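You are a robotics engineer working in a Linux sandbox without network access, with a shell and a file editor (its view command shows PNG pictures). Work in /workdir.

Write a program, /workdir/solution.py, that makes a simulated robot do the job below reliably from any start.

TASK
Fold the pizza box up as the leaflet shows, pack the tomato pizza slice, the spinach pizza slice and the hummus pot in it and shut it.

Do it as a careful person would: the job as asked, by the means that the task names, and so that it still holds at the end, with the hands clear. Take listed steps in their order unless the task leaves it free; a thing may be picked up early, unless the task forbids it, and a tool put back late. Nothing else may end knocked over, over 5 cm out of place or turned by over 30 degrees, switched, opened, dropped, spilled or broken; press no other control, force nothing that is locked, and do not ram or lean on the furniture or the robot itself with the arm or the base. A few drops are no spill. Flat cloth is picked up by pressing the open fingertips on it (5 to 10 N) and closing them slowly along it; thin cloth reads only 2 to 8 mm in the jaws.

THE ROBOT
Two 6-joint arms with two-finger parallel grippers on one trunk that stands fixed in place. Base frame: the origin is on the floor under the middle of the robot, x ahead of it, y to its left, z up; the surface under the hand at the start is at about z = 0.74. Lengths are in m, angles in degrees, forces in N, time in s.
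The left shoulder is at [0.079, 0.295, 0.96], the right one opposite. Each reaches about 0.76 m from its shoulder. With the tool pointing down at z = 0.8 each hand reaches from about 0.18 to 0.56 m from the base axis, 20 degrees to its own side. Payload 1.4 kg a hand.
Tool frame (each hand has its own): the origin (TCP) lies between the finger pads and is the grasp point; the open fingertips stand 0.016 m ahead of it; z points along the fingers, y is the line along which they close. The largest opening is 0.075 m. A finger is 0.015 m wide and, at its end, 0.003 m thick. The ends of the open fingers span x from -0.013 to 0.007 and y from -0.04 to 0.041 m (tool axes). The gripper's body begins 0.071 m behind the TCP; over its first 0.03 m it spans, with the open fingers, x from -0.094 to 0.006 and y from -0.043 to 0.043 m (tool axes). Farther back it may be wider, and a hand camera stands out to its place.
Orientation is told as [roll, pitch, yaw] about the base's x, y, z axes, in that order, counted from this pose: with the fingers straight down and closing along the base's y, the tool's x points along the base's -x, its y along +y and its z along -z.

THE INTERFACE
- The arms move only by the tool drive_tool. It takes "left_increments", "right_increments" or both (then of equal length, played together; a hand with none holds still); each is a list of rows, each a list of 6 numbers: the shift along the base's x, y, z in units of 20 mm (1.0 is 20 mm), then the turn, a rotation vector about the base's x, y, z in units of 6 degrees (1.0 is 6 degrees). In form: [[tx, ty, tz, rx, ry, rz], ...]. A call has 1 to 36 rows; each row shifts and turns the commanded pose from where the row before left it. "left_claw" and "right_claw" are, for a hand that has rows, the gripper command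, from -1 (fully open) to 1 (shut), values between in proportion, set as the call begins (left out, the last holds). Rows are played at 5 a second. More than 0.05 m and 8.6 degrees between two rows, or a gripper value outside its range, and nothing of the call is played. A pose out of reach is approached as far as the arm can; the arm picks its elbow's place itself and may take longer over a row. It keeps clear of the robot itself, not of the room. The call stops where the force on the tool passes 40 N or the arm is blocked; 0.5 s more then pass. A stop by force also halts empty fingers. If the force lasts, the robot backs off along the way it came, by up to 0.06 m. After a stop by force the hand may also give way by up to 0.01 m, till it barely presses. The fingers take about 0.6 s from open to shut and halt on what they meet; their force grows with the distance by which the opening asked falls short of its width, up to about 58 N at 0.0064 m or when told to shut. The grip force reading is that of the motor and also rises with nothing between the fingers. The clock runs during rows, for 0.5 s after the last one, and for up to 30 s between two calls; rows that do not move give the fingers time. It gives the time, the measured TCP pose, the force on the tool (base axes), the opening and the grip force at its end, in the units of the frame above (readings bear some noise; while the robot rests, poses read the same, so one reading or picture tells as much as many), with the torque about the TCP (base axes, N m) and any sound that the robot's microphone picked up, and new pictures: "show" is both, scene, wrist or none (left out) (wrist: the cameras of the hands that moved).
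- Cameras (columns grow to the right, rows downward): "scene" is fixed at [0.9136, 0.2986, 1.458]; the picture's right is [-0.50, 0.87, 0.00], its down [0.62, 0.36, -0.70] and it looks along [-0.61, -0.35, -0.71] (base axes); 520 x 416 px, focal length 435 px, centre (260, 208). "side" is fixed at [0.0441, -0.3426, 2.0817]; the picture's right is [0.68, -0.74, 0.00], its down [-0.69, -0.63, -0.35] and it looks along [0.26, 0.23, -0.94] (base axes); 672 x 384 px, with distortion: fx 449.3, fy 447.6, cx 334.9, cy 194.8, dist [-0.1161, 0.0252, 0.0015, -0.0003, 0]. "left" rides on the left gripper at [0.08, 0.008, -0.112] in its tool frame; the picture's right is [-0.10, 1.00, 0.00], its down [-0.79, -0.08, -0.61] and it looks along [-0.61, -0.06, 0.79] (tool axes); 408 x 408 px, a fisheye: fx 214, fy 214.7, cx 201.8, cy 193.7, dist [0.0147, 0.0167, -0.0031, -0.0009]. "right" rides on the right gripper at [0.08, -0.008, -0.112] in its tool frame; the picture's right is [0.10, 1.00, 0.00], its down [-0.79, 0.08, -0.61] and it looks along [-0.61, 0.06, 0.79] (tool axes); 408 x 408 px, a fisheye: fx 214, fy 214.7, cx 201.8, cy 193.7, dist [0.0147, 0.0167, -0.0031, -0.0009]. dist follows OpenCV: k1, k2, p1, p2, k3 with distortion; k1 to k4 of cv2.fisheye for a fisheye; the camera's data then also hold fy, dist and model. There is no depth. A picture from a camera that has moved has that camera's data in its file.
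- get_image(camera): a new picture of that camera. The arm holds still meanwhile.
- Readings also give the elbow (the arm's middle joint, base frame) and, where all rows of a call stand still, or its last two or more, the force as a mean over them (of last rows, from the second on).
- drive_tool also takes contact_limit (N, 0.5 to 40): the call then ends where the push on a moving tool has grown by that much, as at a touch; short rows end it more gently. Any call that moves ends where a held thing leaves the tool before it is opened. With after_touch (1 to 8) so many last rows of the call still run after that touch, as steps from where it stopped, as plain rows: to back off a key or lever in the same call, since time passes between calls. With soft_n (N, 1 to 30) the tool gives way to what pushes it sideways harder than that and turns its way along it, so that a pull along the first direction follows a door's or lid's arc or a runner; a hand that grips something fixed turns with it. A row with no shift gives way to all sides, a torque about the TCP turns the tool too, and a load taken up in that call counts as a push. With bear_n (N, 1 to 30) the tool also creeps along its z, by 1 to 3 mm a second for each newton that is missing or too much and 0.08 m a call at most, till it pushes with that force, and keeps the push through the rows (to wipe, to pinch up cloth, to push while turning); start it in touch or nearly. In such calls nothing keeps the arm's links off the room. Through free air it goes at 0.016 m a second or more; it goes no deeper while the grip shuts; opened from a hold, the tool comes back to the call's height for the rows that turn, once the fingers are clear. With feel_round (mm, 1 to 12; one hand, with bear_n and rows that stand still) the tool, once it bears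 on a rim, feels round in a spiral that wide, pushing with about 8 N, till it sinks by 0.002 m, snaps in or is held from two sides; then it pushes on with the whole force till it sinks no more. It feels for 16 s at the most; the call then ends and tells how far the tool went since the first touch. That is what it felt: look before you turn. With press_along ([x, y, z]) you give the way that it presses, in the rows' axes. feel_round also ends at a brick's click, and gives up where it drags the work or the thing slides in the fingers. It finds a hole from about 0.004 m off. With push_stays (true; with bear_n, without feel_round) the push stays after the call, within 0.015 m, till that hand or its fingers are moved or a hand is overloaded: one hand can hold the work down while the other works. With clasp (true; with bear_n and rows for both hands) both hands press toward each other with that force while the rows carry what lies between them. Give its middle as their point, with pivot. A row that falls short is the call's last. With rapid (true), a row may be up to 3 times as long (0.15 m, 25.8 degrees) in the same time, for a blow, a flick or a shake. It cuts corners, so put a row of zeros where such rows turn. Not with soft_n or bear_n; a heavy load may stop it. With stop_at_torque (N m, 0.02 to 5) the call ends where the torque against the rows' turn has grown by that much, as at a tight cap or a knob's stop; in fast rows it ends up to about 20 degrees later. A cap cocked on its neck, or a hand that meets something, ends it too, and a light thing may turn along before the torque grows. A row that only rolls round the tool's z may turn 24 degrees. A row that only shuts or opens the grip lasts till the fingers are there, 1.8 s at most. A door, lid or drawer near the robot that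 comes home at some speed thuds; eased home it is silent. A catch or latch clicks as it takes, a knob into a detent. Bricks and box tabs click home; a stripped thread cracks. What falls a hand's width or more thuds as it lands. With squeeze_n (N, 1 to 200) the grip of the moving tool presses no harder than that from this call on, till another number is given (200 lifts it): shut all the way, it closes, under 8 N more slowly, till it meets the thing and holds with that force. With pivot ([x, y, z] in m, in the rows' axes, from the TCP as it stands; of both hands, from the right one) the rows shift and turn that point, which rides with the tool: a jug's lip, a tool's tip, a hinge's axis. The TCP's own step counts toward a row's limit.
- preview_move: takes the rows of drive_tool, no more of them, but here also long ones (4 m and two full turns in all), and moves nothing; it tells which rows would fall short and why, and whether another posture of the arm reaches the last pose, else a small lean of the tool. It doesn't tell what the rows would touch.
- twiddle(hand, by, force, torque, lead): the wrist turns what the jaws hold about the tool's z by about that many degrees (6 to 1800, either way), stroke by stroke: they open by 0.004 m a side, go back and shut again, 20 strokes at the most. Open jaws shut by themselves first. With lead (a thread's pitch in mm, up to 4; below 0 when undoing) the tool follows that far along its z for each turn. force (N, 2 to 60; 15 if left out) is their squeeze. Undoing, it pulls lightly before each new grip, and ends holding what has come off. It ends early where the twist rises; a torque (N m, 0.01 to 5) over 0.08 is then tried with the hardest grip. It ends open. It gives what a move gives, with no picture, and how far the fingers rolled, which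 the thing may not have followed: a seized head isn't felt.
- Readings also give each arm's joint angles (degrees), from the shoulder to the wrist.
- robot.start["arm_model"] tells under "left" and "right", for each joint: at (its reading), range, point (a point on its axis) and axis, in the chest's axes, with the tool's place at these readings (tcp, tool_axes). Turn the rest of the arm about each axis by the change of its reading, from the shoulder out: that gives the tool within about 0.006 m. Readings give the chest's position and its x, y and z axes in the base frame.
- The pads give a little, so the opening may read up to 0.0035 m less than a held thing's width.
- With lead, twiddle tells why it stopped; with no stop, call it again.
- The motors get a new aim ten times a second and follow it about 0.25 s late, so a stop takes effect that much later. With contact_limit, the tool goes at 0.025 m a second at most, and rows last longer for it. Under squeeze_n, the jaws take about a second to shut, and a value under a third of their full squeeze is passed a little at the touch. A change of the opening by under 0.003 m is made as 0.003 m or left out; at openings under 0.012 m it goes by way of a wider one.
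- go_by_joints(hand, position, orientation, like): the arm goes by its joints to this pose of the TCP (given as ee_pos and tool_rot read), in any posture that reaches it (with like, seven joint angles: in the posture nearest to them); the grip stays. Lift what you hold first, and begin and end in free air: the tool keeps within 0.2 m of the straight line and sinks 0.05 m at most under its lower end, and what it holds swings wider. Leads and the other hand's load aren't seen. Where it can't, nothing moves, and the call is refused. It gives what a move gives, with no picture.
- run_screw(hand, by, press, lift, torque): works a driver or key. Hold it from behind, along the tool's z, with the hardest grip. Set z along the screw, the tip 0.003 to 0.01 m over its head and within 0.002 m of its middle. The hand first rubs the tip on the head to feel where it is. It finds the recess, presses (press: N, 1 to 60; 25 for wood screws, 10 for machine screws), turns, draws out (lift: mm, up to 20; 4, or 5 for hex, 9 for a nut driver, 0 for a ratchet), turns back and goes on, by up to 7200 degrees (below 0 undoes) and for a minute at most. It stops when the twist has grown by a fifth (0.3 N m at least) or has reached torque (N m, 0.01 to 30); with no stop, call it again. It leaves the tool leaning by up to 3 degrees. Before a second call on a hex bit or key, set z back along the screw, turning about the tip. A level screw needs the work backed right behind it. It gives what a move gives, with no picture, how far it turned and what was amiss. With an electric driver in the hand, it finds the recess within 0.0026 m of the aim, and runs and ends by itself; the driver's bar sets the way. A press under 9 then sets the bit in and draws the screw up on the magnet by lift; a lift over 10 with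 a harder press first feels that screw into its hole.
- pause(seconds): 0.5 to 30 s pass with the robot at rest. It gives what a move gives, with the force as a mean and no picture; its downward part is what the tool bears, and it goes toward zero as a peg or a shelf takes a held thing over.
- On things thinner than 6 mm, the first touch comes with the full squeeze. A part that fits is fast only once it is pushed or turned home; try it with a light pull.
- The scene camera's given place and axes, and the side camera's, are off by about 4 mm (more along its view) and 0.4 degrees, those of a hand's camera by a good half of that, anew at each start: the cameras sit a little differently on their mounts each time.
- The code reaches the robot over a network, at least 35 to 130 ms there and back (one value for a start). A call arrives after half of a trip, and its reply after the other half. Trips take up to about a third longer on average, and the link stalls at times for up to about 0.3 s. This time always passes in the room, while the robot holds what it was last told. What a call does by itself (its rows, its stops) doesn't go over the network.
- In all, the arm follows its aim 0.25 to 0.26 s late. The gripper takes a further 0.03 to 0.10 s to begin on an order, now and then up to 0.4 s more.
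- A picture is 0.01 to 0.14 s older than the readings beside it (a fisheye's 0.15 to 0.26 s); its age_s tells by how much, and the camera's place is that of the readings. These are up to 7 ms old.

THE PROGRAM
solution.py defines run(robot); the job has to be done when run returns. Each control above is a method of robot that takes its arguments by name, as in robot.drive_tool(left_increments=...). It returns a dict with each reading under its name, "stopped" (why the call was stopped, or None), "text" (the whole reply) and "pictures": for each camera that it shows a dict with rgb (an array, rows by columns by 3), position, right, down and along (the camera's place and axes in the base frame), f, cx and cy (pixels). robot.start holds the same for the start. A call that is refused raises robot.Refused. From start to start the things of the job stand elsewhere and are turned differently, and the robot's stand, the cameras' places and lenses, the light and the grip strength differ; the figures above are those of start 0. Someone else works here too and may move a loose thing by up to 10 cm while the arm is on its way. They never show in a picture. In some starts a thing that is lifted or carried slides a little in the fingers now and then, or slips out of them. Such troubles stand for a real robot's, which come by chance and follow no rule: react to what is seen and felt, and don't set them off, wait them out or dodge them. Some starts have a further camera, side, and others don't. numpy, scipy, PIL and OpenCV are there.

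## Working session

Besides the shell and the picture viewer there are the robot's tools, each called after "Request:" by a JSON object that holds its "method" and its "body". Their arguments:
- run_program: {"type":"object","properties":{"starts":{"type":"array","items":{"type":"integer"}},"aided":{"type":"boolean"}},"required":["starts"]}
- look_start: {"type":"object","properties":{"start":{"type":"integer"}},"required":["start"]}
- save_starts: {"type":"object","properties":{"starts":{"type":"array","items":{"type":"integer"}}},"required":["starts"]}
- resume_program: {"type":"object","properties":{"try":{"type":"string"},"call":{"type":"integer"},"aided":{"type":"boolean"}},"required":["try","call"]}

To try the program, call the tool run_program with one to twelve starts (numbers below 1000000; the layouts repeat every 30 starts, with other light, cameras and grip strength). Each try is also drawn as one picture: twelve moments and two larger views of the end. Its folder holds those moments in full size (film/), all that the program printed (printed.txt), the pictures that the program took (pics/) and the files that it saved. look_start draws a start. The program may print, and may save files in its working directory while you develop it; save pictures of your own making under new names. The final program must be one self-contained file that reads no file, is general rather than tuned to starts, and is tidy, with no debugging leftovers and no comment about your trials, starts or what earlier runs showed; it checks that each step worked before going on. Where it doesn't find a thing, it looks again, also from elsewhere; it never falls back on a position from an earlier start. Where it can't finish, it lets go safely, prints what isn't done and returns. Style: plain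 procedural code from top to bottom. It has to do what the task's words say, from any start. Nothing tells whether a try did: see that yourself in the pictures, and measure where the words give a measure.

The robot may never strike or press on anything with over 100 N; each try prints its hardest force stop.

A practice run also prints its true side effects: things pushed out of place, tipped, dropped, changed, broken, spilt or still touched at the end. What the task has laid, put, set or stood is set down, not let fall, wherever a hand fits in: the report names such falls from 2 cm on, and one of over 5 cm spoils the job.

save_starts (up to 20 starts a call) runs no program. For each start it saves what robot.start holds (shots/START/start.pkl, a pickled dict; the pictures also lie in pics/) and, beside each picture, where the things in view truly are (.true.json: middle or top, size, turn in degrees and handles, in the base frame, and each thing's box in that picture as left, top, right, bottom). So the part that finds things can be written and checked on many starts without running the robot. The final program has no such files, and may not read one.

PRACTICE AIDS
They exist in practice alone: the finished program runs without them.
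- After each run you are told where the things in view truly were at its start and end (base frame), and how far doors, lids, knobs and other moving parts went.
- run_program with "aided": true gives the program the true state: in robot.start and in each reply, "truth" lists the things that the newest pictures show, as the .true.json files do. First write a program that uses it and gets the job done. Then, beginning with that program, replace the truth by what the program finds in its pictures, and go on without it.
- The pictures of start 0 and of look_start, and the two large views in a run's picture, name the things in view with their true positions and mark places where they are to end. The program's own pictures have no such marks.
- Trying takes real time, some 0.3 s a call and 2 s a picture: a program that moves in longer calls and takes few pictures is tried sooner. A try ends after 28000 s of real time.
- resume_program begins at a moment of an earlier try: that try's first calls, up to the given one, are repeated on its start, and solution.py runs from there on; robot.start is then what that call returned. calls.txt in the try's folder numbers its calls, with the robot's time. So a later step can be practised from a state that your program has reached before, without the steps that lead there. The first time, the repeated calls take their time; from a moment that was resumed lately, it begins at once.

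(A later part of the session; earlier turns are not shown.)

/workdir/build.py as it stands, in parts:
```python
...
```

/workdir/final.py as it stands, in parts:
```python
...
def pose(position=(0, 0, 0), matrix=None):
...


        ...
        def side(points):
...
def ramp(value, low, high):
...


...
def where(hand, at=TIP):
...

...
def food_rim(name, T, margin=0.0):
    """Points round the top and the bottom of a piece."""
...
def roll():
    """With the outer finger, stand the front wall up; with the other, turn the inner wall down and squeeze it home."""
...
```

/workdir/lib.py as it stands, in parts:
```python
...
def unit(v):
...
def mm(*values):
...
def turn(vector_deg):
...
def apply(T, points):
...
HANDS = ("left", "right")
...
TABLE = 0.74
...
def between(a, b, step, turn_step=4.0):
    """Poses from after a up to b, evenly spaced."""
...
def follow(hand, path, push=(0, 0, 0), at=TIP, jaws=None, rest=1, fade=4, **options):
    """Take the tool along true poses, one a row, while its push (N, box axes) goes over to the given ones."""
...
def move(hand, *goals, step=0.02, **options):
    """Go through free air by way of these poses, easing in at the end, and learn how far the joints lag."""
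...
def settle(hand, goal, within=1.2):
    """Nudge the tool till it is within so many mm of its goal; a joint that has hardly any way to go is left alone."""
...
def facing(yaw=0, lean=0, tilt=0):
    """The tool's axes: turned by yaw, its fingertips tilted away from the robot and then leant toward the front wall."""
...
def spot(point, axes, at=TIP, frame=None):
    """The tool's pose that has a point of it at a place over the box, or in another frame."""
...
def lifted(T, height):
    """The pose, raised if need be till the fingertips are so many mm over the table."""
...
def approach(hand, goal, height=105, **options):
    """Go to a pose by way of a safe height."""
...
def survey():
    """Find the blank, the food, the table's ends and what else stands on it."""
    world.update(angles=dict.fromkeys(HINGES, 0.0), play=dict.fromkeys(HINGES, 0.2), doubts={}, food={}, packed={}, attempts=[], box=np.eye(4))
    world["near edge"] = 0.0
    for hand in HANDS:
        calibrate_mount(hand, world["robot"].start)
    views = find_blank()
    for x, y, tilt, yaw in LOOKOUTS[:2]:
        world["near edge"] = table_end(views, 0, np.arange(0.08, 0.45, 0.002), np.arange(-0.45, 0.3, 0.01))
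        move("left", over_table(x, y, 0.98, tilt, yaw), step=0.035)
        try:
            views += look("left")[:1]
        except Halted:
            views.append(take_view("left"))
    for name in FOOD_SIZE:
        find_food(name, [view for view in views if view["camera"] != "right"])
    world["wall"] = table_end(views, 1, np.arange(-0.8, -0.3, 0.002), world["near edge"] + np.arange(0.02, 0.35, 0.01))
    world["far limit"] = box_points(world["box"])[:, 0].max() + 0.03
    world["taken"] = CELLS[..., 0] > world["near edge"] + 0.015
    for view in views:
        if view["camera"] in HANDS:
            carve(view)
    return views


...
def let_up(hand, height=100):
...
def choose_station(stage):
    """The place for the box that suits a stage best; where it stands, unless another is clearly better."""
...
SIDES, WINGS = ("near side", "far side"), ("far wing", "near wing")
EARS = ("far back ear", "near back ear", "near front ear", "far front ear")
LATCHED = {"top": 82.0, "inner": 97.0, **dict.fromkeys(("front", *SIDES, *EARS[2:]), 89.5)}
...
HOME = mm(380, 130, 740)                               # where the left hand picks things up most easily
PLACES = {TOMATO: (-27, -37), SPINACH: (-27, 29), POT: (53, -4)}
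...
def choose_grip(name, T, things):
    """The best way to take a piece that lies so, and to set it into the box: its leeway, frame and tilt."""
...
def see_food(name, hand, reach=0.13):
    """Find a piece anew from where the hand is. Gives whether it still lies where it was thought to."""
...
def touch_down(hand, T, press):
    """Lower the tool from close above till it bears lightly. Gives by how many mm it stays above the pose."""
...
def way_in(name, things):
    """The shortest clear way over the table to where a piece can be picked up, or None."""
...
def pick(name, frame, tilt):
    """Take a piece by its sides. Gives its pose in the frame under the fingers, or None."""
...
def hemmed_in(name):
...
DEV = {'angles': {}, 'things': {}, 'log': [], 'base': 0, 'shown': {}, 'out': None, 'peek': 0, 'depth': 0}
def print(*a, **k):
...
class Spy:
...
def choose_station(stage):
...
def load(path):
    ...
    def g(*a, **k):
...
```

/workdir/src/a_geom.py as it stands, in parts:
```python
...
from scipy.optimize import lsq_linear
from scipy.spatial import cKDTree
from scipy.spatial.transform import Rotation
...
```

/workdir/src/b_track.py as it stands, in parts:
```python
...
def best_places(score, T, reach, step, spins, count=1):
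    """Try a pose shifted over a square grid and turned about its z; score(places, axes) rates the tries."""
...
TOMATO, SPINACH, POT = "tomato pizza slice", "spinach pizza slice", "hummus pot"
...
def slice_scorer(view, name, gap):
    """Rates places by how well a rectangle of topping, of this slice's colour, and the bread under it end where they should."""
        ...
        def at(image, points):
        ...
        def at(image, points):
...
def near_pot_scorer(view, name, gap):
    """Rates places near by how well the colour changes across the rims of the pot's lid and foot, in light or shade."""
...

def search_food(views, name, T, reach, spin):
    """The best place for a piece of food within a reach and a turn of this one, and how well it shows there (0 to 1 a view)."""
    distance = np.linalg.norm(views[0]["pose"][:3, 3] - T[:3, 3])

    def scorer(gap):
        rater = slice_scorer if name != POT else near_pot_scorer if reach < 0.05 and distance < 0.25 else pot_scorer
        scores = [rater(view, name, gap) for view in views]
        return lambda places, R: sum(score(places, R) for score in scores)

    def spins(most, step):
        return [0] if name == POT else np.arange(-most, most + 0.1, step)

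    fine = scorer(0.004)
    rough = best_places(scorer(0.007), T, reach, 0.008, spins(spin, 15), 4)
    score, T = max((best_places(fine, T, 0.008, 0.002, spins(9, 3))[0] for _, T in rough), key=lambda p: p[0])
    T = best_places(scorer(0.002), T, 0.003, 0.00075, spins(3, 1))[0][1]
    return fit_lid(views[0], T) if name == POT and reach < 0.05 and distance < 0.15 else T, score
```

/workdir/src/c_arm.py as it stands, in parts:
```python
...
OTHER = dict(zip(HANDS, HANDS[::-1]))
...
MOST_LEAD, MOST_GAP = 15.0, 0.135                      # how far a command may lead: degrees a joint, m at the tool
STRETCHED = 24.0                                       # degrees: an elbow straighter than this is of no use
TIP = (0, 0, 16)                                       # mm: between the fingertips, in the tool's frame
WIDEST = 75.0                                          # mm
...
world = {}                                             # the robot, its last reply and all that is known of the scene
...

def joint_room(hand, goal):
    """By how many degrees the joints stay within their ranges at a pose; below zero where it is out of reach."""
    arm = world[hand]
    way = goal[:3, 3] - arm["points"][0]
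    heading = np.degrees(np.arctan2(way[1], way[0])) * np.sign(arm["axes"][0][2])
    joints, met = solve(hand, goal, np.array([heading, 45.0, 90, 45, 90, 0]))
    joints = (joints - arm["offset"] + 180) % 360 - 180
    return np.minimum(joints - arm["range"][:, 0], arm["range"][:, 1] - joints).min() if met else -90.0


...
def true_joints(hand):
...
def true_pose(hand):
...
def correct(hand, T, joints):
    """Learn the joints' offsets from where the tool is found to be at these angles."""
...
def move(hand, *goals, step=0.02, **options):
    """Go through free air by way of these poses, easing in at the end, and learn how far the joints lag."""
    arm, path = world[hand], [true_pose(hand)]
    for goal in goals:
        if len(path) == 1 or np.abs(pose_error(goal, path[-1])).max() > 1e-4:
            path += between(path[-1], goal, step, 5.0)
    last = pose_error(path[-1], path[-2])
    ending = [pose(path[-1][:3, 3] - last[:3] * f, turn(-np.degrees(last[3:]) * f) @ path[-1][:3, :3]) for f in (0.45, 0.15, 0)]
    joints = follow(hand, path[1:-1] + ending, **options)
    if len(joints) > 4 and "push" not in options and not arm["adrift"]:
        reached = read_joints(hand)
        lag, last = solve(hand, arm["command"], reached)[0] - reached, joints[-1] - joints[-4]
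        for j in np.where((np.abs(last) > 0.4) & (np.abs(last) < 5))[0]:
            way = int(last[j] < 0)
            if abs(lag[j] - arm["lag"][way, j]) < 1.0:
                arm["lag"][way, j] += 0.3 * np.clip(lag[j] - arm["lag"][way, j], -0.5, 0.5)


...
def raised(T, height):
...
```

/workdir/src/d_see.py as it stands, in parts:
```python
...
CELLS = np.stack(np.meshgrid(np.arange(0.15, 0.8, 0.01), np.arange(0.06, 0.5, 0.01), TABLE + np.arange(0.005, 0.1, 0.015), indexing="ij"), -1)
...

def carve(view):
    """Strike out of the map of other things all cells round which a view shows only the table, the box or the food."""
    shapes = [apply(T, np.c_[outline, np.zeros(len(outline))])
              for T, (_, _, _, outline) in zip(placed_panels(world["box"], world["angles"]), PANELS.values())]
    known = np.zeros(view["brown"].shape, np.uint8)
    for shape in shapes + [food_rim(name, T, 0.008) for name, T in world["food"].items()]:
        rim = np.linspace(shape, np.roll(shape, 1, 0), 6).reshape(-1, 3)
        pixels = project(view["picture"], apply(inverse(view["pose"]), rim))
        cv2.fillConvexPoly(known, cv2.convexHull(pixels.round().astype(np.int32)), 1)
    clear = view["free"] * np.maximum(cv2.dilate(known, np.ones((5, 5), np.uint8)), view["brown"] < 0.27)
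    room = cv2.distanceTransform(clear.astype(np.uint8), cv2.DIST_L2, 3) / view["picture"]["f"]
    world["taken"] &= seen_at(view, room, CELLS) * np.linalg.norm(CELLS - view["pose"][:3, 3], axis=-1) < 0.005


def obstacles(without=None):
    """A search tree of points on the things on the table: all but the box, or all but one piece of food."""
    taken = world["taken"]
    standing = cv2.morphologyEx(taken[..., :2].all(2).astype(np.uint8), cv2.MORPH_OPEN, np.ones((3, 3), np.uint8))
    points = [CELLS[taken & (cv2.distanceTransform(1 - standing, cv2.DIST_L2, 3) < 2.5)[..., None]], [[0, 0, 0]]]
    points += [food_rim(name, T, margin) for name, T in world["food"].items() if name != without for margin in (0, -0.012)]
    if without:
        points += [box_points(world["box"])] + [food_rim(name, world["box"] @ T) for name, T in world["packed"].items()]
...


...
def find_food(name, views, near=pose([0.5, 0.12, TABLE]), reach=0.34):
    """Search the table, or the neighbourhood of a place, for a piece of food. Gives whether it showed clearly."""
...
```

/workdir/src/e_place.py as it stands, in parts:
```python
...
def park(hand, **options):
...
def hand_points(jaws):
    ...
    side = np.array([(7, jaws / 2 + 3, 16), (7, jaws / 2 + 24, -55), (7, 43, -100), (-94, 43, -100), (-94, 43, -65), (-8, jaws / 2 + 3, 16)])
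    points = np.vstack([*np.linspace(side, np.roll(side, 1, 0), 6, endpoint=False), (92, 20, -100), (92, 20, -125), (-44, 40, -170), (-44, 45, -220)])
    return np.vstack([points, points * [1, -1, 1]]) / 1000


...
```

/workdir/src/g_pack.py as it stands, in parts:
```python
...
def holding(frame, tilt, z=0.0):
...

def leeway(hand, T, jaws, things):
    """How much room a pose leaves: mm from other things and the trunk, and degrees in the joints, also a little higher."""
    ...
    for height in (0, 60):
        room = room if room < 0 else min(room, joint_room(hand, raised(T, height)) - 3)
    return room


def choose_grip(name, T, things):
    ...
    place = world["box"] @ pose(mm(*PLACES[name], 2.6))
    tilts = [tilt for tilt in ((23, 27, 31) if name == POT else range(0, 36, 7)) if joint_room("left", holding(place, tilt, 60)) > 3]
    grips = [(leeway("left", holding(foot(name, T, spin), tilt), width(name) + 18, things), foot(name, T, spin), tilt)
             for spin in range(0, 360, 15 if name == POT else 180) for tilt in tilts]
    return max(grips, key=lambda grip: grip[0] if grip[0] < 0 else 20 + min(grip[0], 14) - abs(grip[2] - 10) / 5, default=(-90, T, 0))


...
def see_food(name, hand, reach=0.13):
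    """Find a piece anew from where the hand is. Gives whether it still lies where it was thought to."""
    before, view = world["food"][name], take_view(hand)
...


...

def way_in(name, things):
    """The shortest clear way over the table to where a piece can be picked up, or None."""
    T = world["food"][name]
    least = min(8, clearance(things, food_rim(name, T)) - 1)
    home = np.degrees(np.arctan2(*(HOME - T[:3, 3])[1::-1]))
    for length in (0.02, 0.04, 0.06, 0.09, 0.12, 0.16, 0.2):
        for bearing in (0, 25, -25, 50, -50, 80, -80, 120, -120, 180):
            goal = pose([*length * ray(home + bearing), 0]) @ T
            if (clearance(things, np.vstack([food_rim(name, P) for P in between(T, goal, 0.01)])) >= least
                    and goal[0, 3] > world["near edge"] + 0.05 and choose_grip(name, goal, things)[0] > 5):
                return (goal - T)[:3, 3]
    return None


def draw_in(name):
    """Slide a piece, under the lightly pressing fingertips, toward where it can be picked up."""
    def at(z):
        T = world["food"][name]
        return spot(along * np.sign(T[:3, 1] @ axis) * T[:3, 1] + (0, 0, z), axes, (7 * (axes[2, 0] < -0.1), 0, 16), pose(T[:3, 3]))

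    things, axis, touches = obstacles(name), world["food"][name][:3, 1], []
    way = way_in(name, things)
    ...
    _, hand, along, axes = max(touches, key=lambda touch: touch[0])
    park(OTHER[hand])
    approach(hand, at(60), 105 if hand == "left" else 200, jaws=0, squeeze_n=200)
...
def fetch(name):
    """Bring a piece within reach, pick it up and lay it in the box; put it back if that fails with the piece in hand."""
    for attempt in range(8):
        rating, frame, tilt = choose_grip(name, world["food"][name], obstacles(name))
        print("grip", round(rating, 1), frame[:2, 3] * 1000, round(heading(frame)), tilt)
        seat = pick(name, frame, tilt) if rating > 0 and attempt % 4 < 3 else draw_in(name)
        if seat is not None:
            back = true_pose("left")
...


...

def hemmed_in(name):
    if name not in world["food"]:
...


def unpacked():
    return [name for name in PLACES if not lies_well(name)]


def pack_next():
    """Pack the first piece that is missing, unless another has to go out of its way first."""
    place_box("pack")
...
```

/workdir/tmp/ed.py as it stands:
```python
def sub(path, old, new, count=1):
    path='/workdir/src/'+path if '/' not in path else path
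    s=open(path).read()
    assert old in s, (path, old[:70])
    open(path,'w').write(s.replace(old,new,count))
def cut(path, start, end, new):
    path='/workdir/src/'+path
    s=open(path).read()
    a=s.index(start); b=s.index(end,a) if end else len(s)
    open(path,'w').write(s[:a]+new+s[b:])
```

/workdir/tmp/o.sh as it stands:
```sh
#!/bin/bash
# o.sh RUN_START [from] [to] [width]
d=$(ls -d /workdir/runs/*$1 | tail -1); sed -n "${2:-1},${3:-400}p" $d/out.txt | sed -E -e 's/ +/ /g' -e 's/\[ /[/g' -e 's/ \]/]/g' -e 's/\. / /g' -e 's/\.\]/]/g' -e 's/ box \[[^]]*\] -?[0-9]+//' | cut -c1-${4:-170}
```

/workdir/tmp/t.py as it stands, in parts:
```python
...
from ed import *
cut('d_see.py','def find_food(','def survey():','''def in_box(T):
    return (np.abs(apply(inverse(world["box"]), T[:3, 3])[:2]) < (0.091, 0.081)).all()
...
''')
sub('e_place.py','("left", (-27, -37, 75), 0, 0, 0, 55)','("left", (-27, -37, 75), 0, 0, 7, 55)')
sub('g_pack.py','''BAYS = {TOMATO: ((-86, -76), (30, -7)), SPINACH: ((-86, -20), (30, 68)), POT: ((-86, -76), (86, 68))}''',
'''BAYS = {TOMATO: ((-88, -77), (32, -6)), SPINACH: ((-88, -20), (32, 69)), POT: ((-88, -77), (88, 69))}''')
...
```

```bash
cd /workdir && n=$(grep -n "> fetch tomato" runs/100_start11/out.txt | head -1 | cut -d: -f1); tmp/o.sh 100_start11 $n 500 150 | grep -v "look#" | head -22;  python3 tmp/omap.py '100_start11/07_stand_back' | grep -v -E "^0.(70|6[5-9])" | grep -v -E "crown|ring|disc|leaflet"; python3 tmp/fshow.py 100_start11 3 4 5 >/dev/null
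```

```text
 > fetch tomato pizza slice
 grip 13.7 [421.8 153.6] -3 28
 > pick tomato pizza slice 28
 touch 18.6 after 1
 grip 8.5 [417.8 160.3] -4 21
 > pick tomato pizza slice 21
 touch 19.1 after 1
 grip 6.3 [413.6 163.4] -4 21
 > pick tomato pizza slice 21
 touch 19.1 after 1
 grip 5.1 [411.9 164] -3 21
 > draw_in tomato pizza slice
 (box [383 -50] 6) above left along 0 way [-13.7 -14.6 0] tip [411.5 162.2 768.5] true [0.417, 0.158, 0.748] l at [56.3 202.1 29.7] F [0 0 0] w 0.0/40
 touch -0.3 after 1
 down tip [411.3 163.4 755.7] l at [56.2 203.3 16.9] F [0 0 -3] w 0.0/40 
 dragged tip [391.9 139.5 756.8] true [0.401, 0.14, 0.747] l at [34.4 181.6 18.1] F [-1.1 -1 -3] w 0.0/40 
 grip 13.8 [397.2 144] -4 7
 > pick tomato pizza slice 7
 touch 3.0 after 1
 high 3.0 off [-2.8 -1.2] l at [34.7 189.6 1.1] F [0 0 -1.5] w 66.3/0 
 shut l at [35.3 189.9 1.5] F [0 0 0] w 43.2/2 
 > put tomato pizza slice 7
tomato pizza slice [0.42, 0.155, 0.748] [0.048, 0.104, 0.016] -94.0
spinach pizza slice [0.541, 0.013, 0.748] [0.048, 0.104, 0.016] 45.0
hummus pot [0.601, 0.128, 0.75] [0.052, 0.052, 0.021] -99.0
pan support [0.497, 0.244, 0.781] [0.068, 0.012, 0.074] 90.0
drying block [0.475, 0.258, 0.752] [0.06, 0.176, 0.024] -90.0
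0.64 ............................................
0.63 .........688.......................2222.....
0.62 .......1116811....................2.2222....
0.61 99.....11222821...................22.222....
0.60 999...1222222222..................22..22....
0.59 999..112229244422.................2222.2....
0.58 899..192222944442....1411.........22222.....
0.57 2966.1922244444442...15551..................
0.56 2966.1242444445542..2266666.................
0.55 8466..24454.455554..46888888................
0.54 99668.245556552244..268888888..............2
0.53 99668.565566682445..448888888..............2
0.52 99968.568566888445..68888999..............22
0.51 99969..88968889955.6886899996..............2
0.50 29669...995889999..8888899988...............
0.49 24669...99955999...8989999998...............
0.48 24668...99999999...999999999....2...........
0.47 24668...99981.999..9999999996..222222.......
0.46 24668..1999989299..9998899888..2.2222.......
0.45 246688.1999949991.99268999988..2.2.22.......
0.44 24668812299945992...448999995..2.2.22.......
0.43 24668.22249955554299966999996..22..22.......
0.42 24568822645556665299966996686..22..22.......
0.41 24668844689966886496268999888..22..22.......
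0.40 94668846899968888598248999998..22..22.......
0.39 9956884699998899959994899999...22..22.......
0.38 99989848999918999599995985.....222222.......
0.37 299699.8999455999.9.999885.....222222.......
0.36 245698.6999668999...........................
0.35 24568...999989999...........................
0.34 14568....99999999...........................
0.33 2456.....999989.............................
0.32 .....8..1..9................................
0.31 .....8.244..................................
```

View /workdir/tmp/m.png

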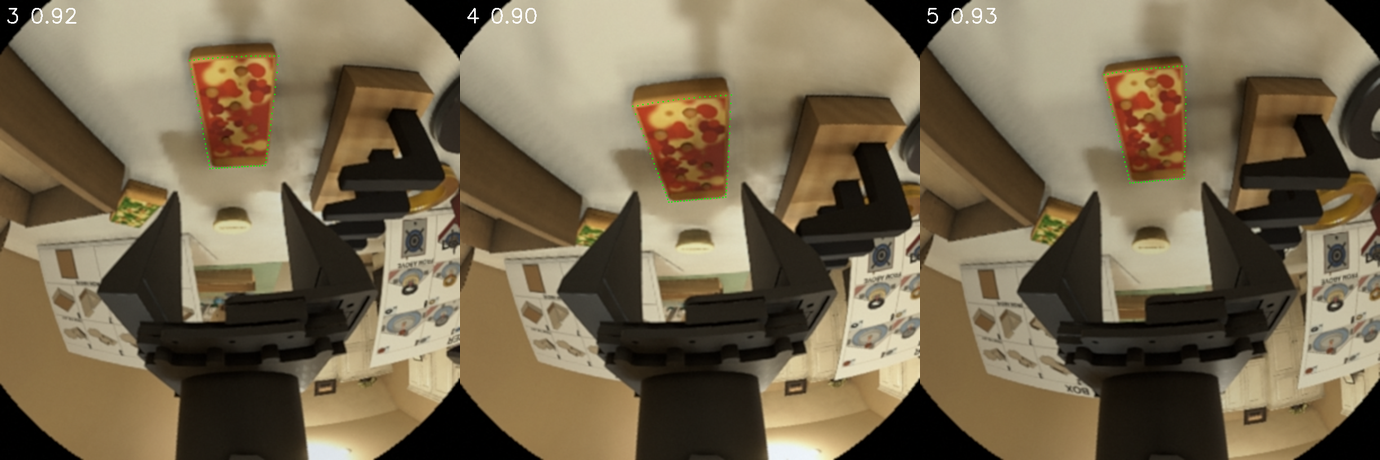

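```bash
cd /workdir && cat > tmp/e1.py <<'EOF'
import sys; sys.path.insert(0,'/workdir/tmp')
from ed import *
sub('c_arm.py','''STRETCHED = 24.0                                       # degrees: an elbow straighter than this is of no use
''','''STRETCHED, BENT = 24.0, 42.0                           # degrees: the straightest elbow that is of use, and for fine work
''')
sub('c_arm.py','''def joint_room(hand, goal):''','''def joint_room(hand, goal, elbow=STRETCHED):''')
sub('c_arm.py','''    return np.minimum(joints - arm["range"][:, 0], arm["range"][:, 1] - joints).min() if met else -90.0''',
'''    return min(*(joints - arm["range"][:, 0]), *(arm["range"][:, 1] - joints), joints[2] - elbow) if met else -90.0''')
sub('c_arm.py','''    if len(joints) > 4 and "push" not in options and not arm["adrift"]:''','''    if len(joints) > 4 and joints[-4:, 2].min() > BENT + 12 and "push" not in options and not arm["adrift"]:''')
sub('e_place.py','''    points = np.vstack([*np.linspace(side, np.roll(side, 1, 0), 6, endpoint=False), (92, 20, -100), (92, 20, -125), (-44, 40, -170), (-44, 45, -220)])
''','''    face = np.linspace(side[[0, 5]], [(-14, jaws / 2 + 24, -55), (-38, jaws / 2 + 22, -55)], 6)
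    camera = [(x, 20, z) for x in (66, 94) for z in (-98, -126)] + [(50, 5, -135), (25, 5, -155)]
    points = np.vstack([*np.linspace(side, np.roll(side, 1, 0), 6, endpoint=False), *face, camera, (-44, 40, -170), (-44, 45, -220)])
''')
sub('d_see.py','''    points = [CELLS[taken & (cv2.distanceTransform(1 - standing, cv2.DIST_L2, 3) < 2.5)[..., None]], [[0, 0, 0]]]
''','''    cells = CELLS[taken & (cv2.distanceTransform(1 - standing, cv2.DIST_L2, 3) < 2.5)[..., None]]
    points = [cells, cells + [0, 0, 0.01], [[0, 0, 0]]]
''')
sub('b_track.py','''def search_food(views, name, T, reach, spin):''','''def rise_of(view, name, T):
    """By how many mm a piece close by is higher than thought, judged by its size in the picture."""
    eye, rises = view["pose"][:3, 3], np.arange(-21, 28, 3)
    score, spins = (near_pot_scorer(view, name, 0.002), [0]) if name == POT else (slice_scorer(view, name, 0.002), [-2, 0, 2])
    scores = np.array([best_places(score, pose((eye - T[:3, 3]) * rise / 1000 / (eye[2] - T[2, 3])) @ T, 0.006, 0.001, spins)[0][0] for rise in rises])
    return np.average(rises, weights=np.exp(scores / 0.03)) if scores.max() > 0.6 else 0.0


def search_food(views, name, T, reach, spin):''')
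sub('g_pack.py','''    carve(view)
    now = world["food"][name]
''','''    rise = rise_of(view, name, world["food"][name])
    print(f"rise {rise:.1f}")
    if abs(rise) > 3:
        correct(hand, raised(true_pose(hand), -rise), true_joints(hand))
        view["pose"] = raised(view["pose"], -rise)
        find_food(name, [view], world["food"][name], 0.032)
    carve(view)
    now = world["food"][name]
''')
sub('g_pack.py','''    """Find a piece anew from where the hand is. Gives whether it still lies where it was thought to."""''',
'''    """Find a piece anew from where the hand is, and the hand's height with it. Gives whether it lies where it was thought to."""''')
sub('g_pack.py','''def leeway(hand, T, jaws, things):''','''def leeway(hand, T, jaws, things, elbow=BENT):''')
sub('g_pack.py','''joint_room(hand, raised(T, height)) - 3)''','''joint_room(hand, raised(T, height), elbow) - 3)''')
cut('g_pack.py','''    things, axis, touches = obstacles(name)''','''    park(OTHER[hand])''','''    def rating(hand, along, swing, tilt, spin):
        room = min(joint_room(hand, raised(at(along, axes_for(hand, swing, tilt, spin), 0), z)) for z in (0, 60))
        return room

''')
EOF
echo; sed -n '/^def draw_in/,/^def pick/p' src/g_pack.py | head -3
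```

```text
def draw_in(name):
    """Slide a piece, under the lightly pressing fingertips, toward where it can be picked up."""
    def at(z):
```

```bash
cd /workdir && python3 - <<'EOF'
s=open('tmp/e1.py').read()
s=s[:s.index("cut('g_pack.py'")]
s+='''
cut('g_pack.py','def draw_in(name):','def pick(name',"""def touching(name, along, axes, z=0):
    \\"\\"\\"The pose with the shut fingertips over a piece, a little way (mm) from its middle.\\"\\"\\"
    return spot(along + (0, 0, z), axes, (7 * (axes[2, 0] < -0.1), 0, 16), pose(world["food"][name][:3, 3]))


def choose_touch(name, way, things):
    \\"\\"\\"The hand, the place on a piece and the tool's axes with which to draw it along this way.\\"\\"\\"
    T, best, chosen = world["food"][name], -np.inf, None
    for hand, along, tilt, swing, spin in product(HANDS, (0, 12, -12) if name == POT else (0, 18, -18, 36, -36), range(10, 51, 8),
                                                  (0, 20, -20), (0, 45, -45, 90, -90)):
        bearing = np.degrees(np.arctan2(*(T[:2, 3] - world[hand]["points"][0, :2])[::-1]))
        axes = turn([0, 0, bearing + swing]) @ facing(tilt=tilt) @ turn([0, 0, spin])
        ease = -abs(along) / 12 - tilt / 20 - abs(swing) / 20 - abs(spin) / 45 - 3 * (hand == "right")
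        rating = ease + 12
        for share in (0, 0.5, 1):
            if rating > best:
                room = leeway(hand, pose(share * way) @ touching(name, along * T[:3, 1], axes), 0, things, STRETCHED - 6 * share)
                rating = min(rating, ease + room / 2 - 30 * (room < 0))
        if rating > best:
            best, chosen = rating, (hand, along * T[:3, 1], axes)
    print(f"touch rating {best:.1f} {chosen[:2]} z {chosen[2][:, 2].round(2).tolist()} x {chosen[2][:, 0].round(2).tolist()}")
    return chosen


def draw_in(name):
    \\"\\"\\"Slide a piece, under the lightly pressing fingertips, toward where it can be picked up.\\"\\"\\"
    things, follows = obstacles(name), 0.94 if name == POT else 0.66
    way = way_in(name, things)
    way = 0.03 * unit((HOME - world["food"][name][:3, 3]) * [1, 1, 0]) if way is None else way
    way = unit(way) * min(np.linalg.norm(way) / follows, 0.09 if name == POT else 0.055)
    hand, along, axes = choose_touch(name, way, things)
    park(OTHER[hand])
    approach(hand, touching(name, along, axes, 60), 105 if hand == "left" else 200, jaws=0, squeeze_n=200)
    if see_food(name, hand):
        move(hand, touching(name, along, axes, 14))
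        settle(hand, touching(name, along, axes, 14), 3)
        if touch_down(hand, touching(name, along, axes), 3) < 12:
            T = true_pose(hand)
            follow(hand, between(T, pose(way) @ T, 0.003), 1.5 * unit(way) @ world["box"][:3, :3] - [0, 0, 3], fade=1)
            world["food"][name] = pose((true_pose(hand) - T)[:3, 3] * [follows, follows, 0]) @ world["food"][name]
        print(f"dragged {way * 1000} tip {apply(true_pose(hand), mm(7, 0, 16)) * 1000} true {DEV['things'].get(name, {}).get('centre')}")
        let_up(hand, 80)
        see_food(name, hand)
    park("right")


""")
sub('g_pack.py',"""        if high > 7:
            break
        correct""","""        if high > 9:
            break
        correct""")
sub('g_pack.py',"""    move("left", lifted(true_pose("left"), 60))
    return None
""","""    move("left", lifted(true_pose("left"), 60))
    if high > 9:
        draw_in(name)
    return None
""")
'''
open('tmp/e1.py','w').write(s)
EOF
python3 tmp/e1.py; ./build.py; cat > tmp/t1.py <<'EOF'
import sys; sys.path.insert(0,'/workdir'); sys.path.insert(0,'/workdir/tmp')
from lib import *
import glob
for p in sorted(glob.glob('/workdir/runs/'+sys.argv[1]+'/01_survey.pkl')):
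    world.update(pickle.load(open(p,'rb'))['world'])
    print(p.split('/')[-2])
    world['angles'].update(LATCHED, back=40, flap=50, **{w:90 for w in WINGS}, **{e:84 for e in EARS[:2]})
    world['box']=pose([.38,-.05,TABLE],turn([0,0,6]))
    world['box']=choose_station('pack')
    for name in PLACES:
        t=time.time()
        things=obstacles(name); g=choose_grip(name,world['food'][name],things)
        if g[0]>0: continue
        way=way_in(name,things)
        print(' ',name[:3],(world['food'][name][:2,3]*1000).round(),round(g[0]),g[2],'way',None if way is None else (way[:2]*1000).round(),end=' ')
        if way is not None: choose_touch(name,unit(way)*min(np.linalg.norm(way)/.66,.055),things)
        else: print()
EOF
time python3 tmp/t1.py '100_start*'
```

```text
2215 lines
100_start10
station pack 0.410 -0.050 6 cost 0, here 439
  spi [638. 192.] -1 28 way [-88. -21.]
touch rating 10.3 ('left', array([-0.,  0.,  0.])) z [0.55, -0.1, -0.83] x [-0.81, 0.15, -0.56]
100_start11
100_start12
100_start13
station pack 0.400 -0.050 22 cost 12, here 439
  tom [542.  28.] -2 35 way [-11.  17.]
touch rating 10.7 ('left', array([-0., -0.,  0.])) z [0.38, -0.22, -0.9] x [-0.78, 0.44, -0.44]
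  spi [689. -91.] -93 0 way None

  hum [659.  15.] -93 23 way None

100_start14
100_start15
  spi [250. 278.] 0 28 way None

100_start16
station pack 0.380 -0.075 2 cost 0, here 37
100_start17
100_start18
  spi [754. 161.] -93 0 way None

  hum [643. 124.] 0 27 way [-20.   0.]
touch rating 9.9 ('left', array([0., 0., 0.])) z [0.64, -0.19, -0.74] x [-0.71, 0.22, -0.67]
100_start8
  hum [649.  81.] -1 27 way [-69. -58.]
touch rating 4.7 ('left', array([0., 0., 0.])) z [0.56, -0.0, -0.83] x [-0.59, -0.7, -0.4]
100_start9
  spi [505.  68.] 0 0 way None

  hum [610.  51.] -1 31 way None

real	0m50.156s
user	0m49.688s
sys	0m0.085s
```

```bash
cd /workdir && cat > tmp/plan.py <<'EOF'
"""plan.py PATTERN : play the packing order through, on the surveys"""
import sys; sys.path.insert(0,'/workdir'); sys.path.insert(0,'/workdir/tmp')
from lib import *
import lib, glob, io
def quiet(f,*a):
    DEV['out']=o=io.StringIO()
    try: return f(*a), o.getvalue()
    finally: DEV['out']=None
for pat in sys.argv[1:]:
  for p in sorted(glob.glob('/workdir/runs/'+pat+'/01_survey.pkl')):
    world.update(pickle.load(open(p,'rb'))['world']); t=time.time()
    world['angles'].update(LATCHED, back=40, flap=50, **{w:90 for w in WINGS}, **{e:84 for e in EARS[:2]})
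    world['box']=pose([.38,-.05,TABLE],turn([0,0,6]))
    world['box']=quiet(choose_station,'lid')[0]
    world['box']=quiet(choose_station,'pack')[0]
    out=[f"{p.split('/')[-2]} box {(world['box'][:2,3]*1000).round()}"]
    for _ in range(6):
        if not world['food']: break
        name=min([n for n in PLACES if n in world['food']], key=lambda name: world["attempts"].count(name) // 2 + hemmed_in(name)); world['attempts'].append(name)
        out.append(f"| {name[0]}{(world['food'][name][:2,3]*1000).round()}")
        for k in range(8):
            things=obstacles(name); g=choose_grip(name,world['food'][name],things)
            if g[0]>0:
                out.append(f"ok{g[0]:.0f}/{g[2]}"); del world['food'][name]; break
            way=way_in(name,things)
            if way is None: out.append('NOWAY'); break
            f=0.94 if name==POT else .66
            way=unit(way) * min(np.linalg.norm(way) / f, 0.09 if name == POT else 0.055)
            (hand,_,_),txt=quiet(choose_touch,name,way,things)
            out.append(f"{hand[0]}{(way[:2]*f*1000).round()}r{txt.split()[2]}")
            world['food'][name]=pose(way*f)@world['food'][name]
    print(' '.join(out).replace('. ',' ').replace('.]',']').replace('[ ','['), 'LEFT '*len(world['food']), f"{time.time()-t:.0f}s")
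EOF
python3 tmp/plan.py '100_start*'
```

```text
100_start10 box [410 -50] | t[421 328] ok3/35 | s[638 192] l[-35  -8]r10.3 l[-35  -8]r10.7 l[-19  -5]r11.1 ok10/0 | h[447 205] ok38/23  7s
100_start11 box [380 -50] | t[422 154] ok1/21 | s[544  13] ok12/28 | h[603 127] ok20/31  1s
100_start12 box [380 -50] | t[334 175] ok41/7 | s[486 156] ok16/14 | h[617 236] ok10/31  1s
100_start13 box [400 -50] | t[542  28] l[-11  17]r10.7 ok12/35 | h[659  15] l[-78  32]r7.9 ok15/31 | s[689 -91] NOWAY | s[689 -91] NOWAY | s[689 -91] NOWAY | s[689 -91] NOWAY LEFT  77s
100_start14 box [380 -50] | t[329 208] ok7/0 | s[456 133] ok15/7 | h[585  55] ok12/31  1s
100_start15 box [380 -50] | t[342 187] ok14/21 | s[250 278] r[24 -27]r4.4 l[10 -35]r8.5 ok2/0 | h[462 172] ok19/23  2s
100_start16 box [380 -75] | t[316  95] ok18/7 | s[452  51] ok2/14 | h[307 249] ok10/31  1s
100_start17 box [380 -50] | t[337 169] ok7/7 | s[439 128] ok14/7 | h[600  75] ok12/31  1s
100_start18 box [380 -50] | t[355 231] ok17/35 | h[643 124] l[-20   0]r9.9 ok7/31 | s[754 161] l[-31 -18]r3.1 l[-36  -1]r5.9 l[-32 -17]r8.5 l[-20   0]r9.9 ok12/35  24s
100_start8 box [380 -50] | t[352 154] ok15/14 | s[506  81] ok3/14 | h[649  81] l[-58 -15]r3.5 ok12/31  32s
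100_start9 box [380 -50] | t[371 110] ok14/21 | s[505  68] NOWAY | s[505  68] NOWAY | h[610  51] NOWAY | h[610  51] NOWAY | s[505  68] NOWAY LEFT LEFT  84s
```

```bash
cd /workdir && head -12 src/a_geom.py && cat > tmp/e1.py <<'EOF'
import sys; sys.path.insert(0,'/workdir/tmp')
from ed import *
cut('g_pack.py','def way_in(name, things):','def touching(','''def way_in(name, things):
    """The first stretch of the shortest clear way over the table to where a piece can be picked up, or None."""
    T = world["food"][name]
    steps = np.array(list(product(range(-30, 7), range(-12, 25), [0])))
    shifts, start = steps * 0.0125, np.abs(steps).sum(1).argmin()
    places = T[:3, 3] + shifts
    room = things.query(food_rim(name, T)[::2] + shifts[:, None], distance_upper_bound=0.03)[0].min(1) * 1000
    free = (room > min(4, room[start] - 1)) & (places[:, 0] > min(world["near edge"] + 0.05, T[0, 3] - 0.001))
    toll = np.where(free, 4 - 3 * ramp(room, 3, 20), 1e6)
    links = cKDTree(shifts).sparse_distance_matrix(cKDTree(shifts), 0.029).multiply(toll)
    costs, previous = dijkstra(links, indices=start, return_predecessors=True)
    ends = (costs < 2) & (costs > 0) & (steps % 2 == 0).all(1) & (np.linalg.norm(places - world["left"]["points"][1], axis=1) < 0.68)
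    for k in sorted(np.where(ends)[0], key=lambda k: costs[k]):
        if choose_grip(name, pose(shifts[k]) @ T, things)[0] > 5:
            while np.linalg.norm(shifts[k]) > (0.08 if name == POT else 0.04):
                k = previous[k]
            return shifts[k]
    return None


''')
sub('a_geom.py','from scipy.spatial import','from scipy.sparse.csgraph import dijkstra\nfrom scipy.spatial import')
sub('g_pack.py','''    way = 0.03 * unit((HOME - world["food"][name][:3, 3]) * [1, 1, 0]) if way is None else way
    way = unit(way) * min(np.linalg.norm(way) / follows, 0.09 if name == POT else 0.055)
''','''    way = (0.02 * unit((HOME - world["food"][name][:3, 3]) * [1, 1, 0]) if way is None else way) / follows
''')
EOF
python3 tmp/e1.py; sed -i 's|way=unit(way) \* min(np.linalg.norm(way) / f.*|way=way/f|' tmp/plan.py; ./build.py; python3 tmp/plan.py '100_start1[038]' '100_start[89]' 100_start15
```

```text
import re
from itertools import product

import numpy as np
import cv2
from scipy.optimize import lsq_linear
from scipy.spatial import cKDTree
from scipy.spatial.transform import Rotation


# ---------------------------------------------------------------- poses

2221 lines
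100_start10 box [410 -50] | t[421 328] ok3/35 | s[638 192] l[-25   0]r10.3 l[-25   0]r10.5 l[-25   0]r10.7 ok2/0 | h[447 205] ok38/23  9s
100_start13 box [400 -50] | t[542  28] l[0 25]r10.7 ok10/35 | s[689 -91] r[-25   0]r0.3 l[-25   0]r-0.9 l[-25  12]r5.2 l[-12  12]r7.9 l[-12  25]r8.5 l[-12  25]r8.9 l[-12  25]r8.9 l[-12  25]r8.5 | s[551  34] ok1/35 | h[659  15] l[-75  25]r8.5 ok11/31  71s
100_start18 box [380 -50] | t[355 231] ok17/35 | s[754 161] l[ 0 -38]r1.2 l[-12 -25]r2.4 l[-12 -25]r4.5 l[-12 -25]r4.8 l[-25 -12]r7.4 l[-25   0]r8.0 l[-25   0]r9.5 l[-25   0]r9.5 | s[616  36] ok1/35 | h[643 124] l[-25   0]r9.9 ok10/31  24s
100_start8 box [380 -50] | t[352 154] ok15/14 | s[506  81] ok3/14 | h[649  81] l[-50   0]r6.1 ok10/31  16s
100_start9 box [380 -50] | t[371 110] ok14/21 | s[505  68] l[ 0 -25]r8.0 ok5/14 | h[610  51] l[-50   0]r5.1 ok6/27  19s
100_start15 box [380 -50] | t[342 187] ok14/21 | s[250 278] r[12 -25]r4.4 l[12 -25]r7.1 l[25 -25]r9.0 ok6/0 | h[462 172] ok19/23  2s
```

```bash
cd /workdir && cat > tmp/e1.py <<'EOF'
import sys; sys.path.insert(0,'/workdir/tmp')
from ed import *
sub('g_pack.py','''            while np.linalg.norm(shifts[k]) > (0.08 if name == POT else 0.04):
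                k = previous[k]
            return shifts[k]
''','''            most = 0.08 if name == POT else 0.04
            while np.linalg.norm(shifts[previous[k]]) > 0.8 * most:
                k = previous[k]
            return shifts[k] * min(1, most / np.linalg.norm(shifts[k]))
''')
sub('g_pack.py','''    tilts = [tilt for tilt in ((23, 27, 31) if name == POT else range(0, 36, 7)) if joint_room("left", holding(place, tilt, 60)) > 3]
''','''    tilts = [tilt for tilt in ((23, 27, 31) if name == POT else range(0, 36, 7))
             if leeway("left", holding(place, tilt), 0, cKDTree([[0, 0, 0]]), STRETCHED) > 0]
''')
cut('g_pack.py','def hemmed_in(name):','def unpacked','''def hindrance(name):
    """Nothing for a piece that can be picked up where it lies; the more, the farther off another is, or if it is hemmed in."""
    if name not in world["food"] or choose_grip(name, world["food"][name], obstacles(name))[0] > 0:
        return 0.0
    return np.linalg.norm(world["food"][name][:3, 3] - HOME) + (way_in(name, obstacles(name)) is None)


''')
sub('g_pack.py','''+ hemmed_in(name))''','''+ hindrance(name))''')
sub('g_pack.py','''    """Pack the first piece that is missing, unless another has to go out of its way first."""''','''    """Pack the missing piece that is easiest to get at."""''')
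sub('g_pack.py','''    for attempt in range(8):
        rating''','''    for attempt in range(12):
        rating''')
sub('g_pack.py','''        seat = pick(name, frame, tilt) if rating > 0 and attempt % 4 < 3 else draw_in(name)
''','''        picks = (picks + 1) * (rating > 0 and picks < 3)
        seat = pick(name, frame, tilt) if picks else draw_in(name)
''')
sub('g_pack.py','''    for attempt in range(12):
''','''    picks = 0
    for _ in range(12):
''')
EOF
python3 tmp/e1.py; sed -i 's|hemmed_in|hindrance|' tmp/plan.py; ./build.py; python3 tmp/plan.py '100_start1[038]' '100_start[9]' 100_start15; sed -i 's/step.__name__, 3)/step.__name__, 4)/; s/"pack", 6/"pack", 8/' tmp/all.txt; ./build.py - < tmp/all.txt
```

```text
2225 lines
100_start10 box [410 -50] | t[421 328] ok3/35 | h[447 205] ok38/23 | s[638 192] l[-40   0]r10.3 l[-40   0]r10.7 ok5/0  10s
100_start13 box [400 -50] | t[542  28] l[0 25]r10.7 ok10/35 | h[659  15] l[-75  25]r8.5 ok11/31 | s[689 -91] r[-25  25]r4.9 l[-25  25]r5.5 l[-25  25]r8.1 l[-25  25]r7.4 l[-25  25]r7.4 l[-25  25]r10.3 ok0/28  58s
100_start18 box [380 -50] | t[355 231] ok17/35 | h[643 124] l[-25   0]r9.9 ok10/31 | s[754 161] l[-40   0]r0.2 l[-39 -10]r5.7 l[-36 -18]r8.5 ok9/35  14s
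100_start9 box [380 -50] | t[371 110] ok14/21 | s[505  68] l[ 0 -25]r8.0 ok5/14 | h[610  51] l[-50   0]r5.1 ok6/27  22s
100_start15 box [380 -50] | t[342 187] ok14/21 | h[462 172] ok19/23 | s[250 278] r[22 -33]r4.4 l[18 -36]r8.7 ok7/0  2s
2225 lines
```

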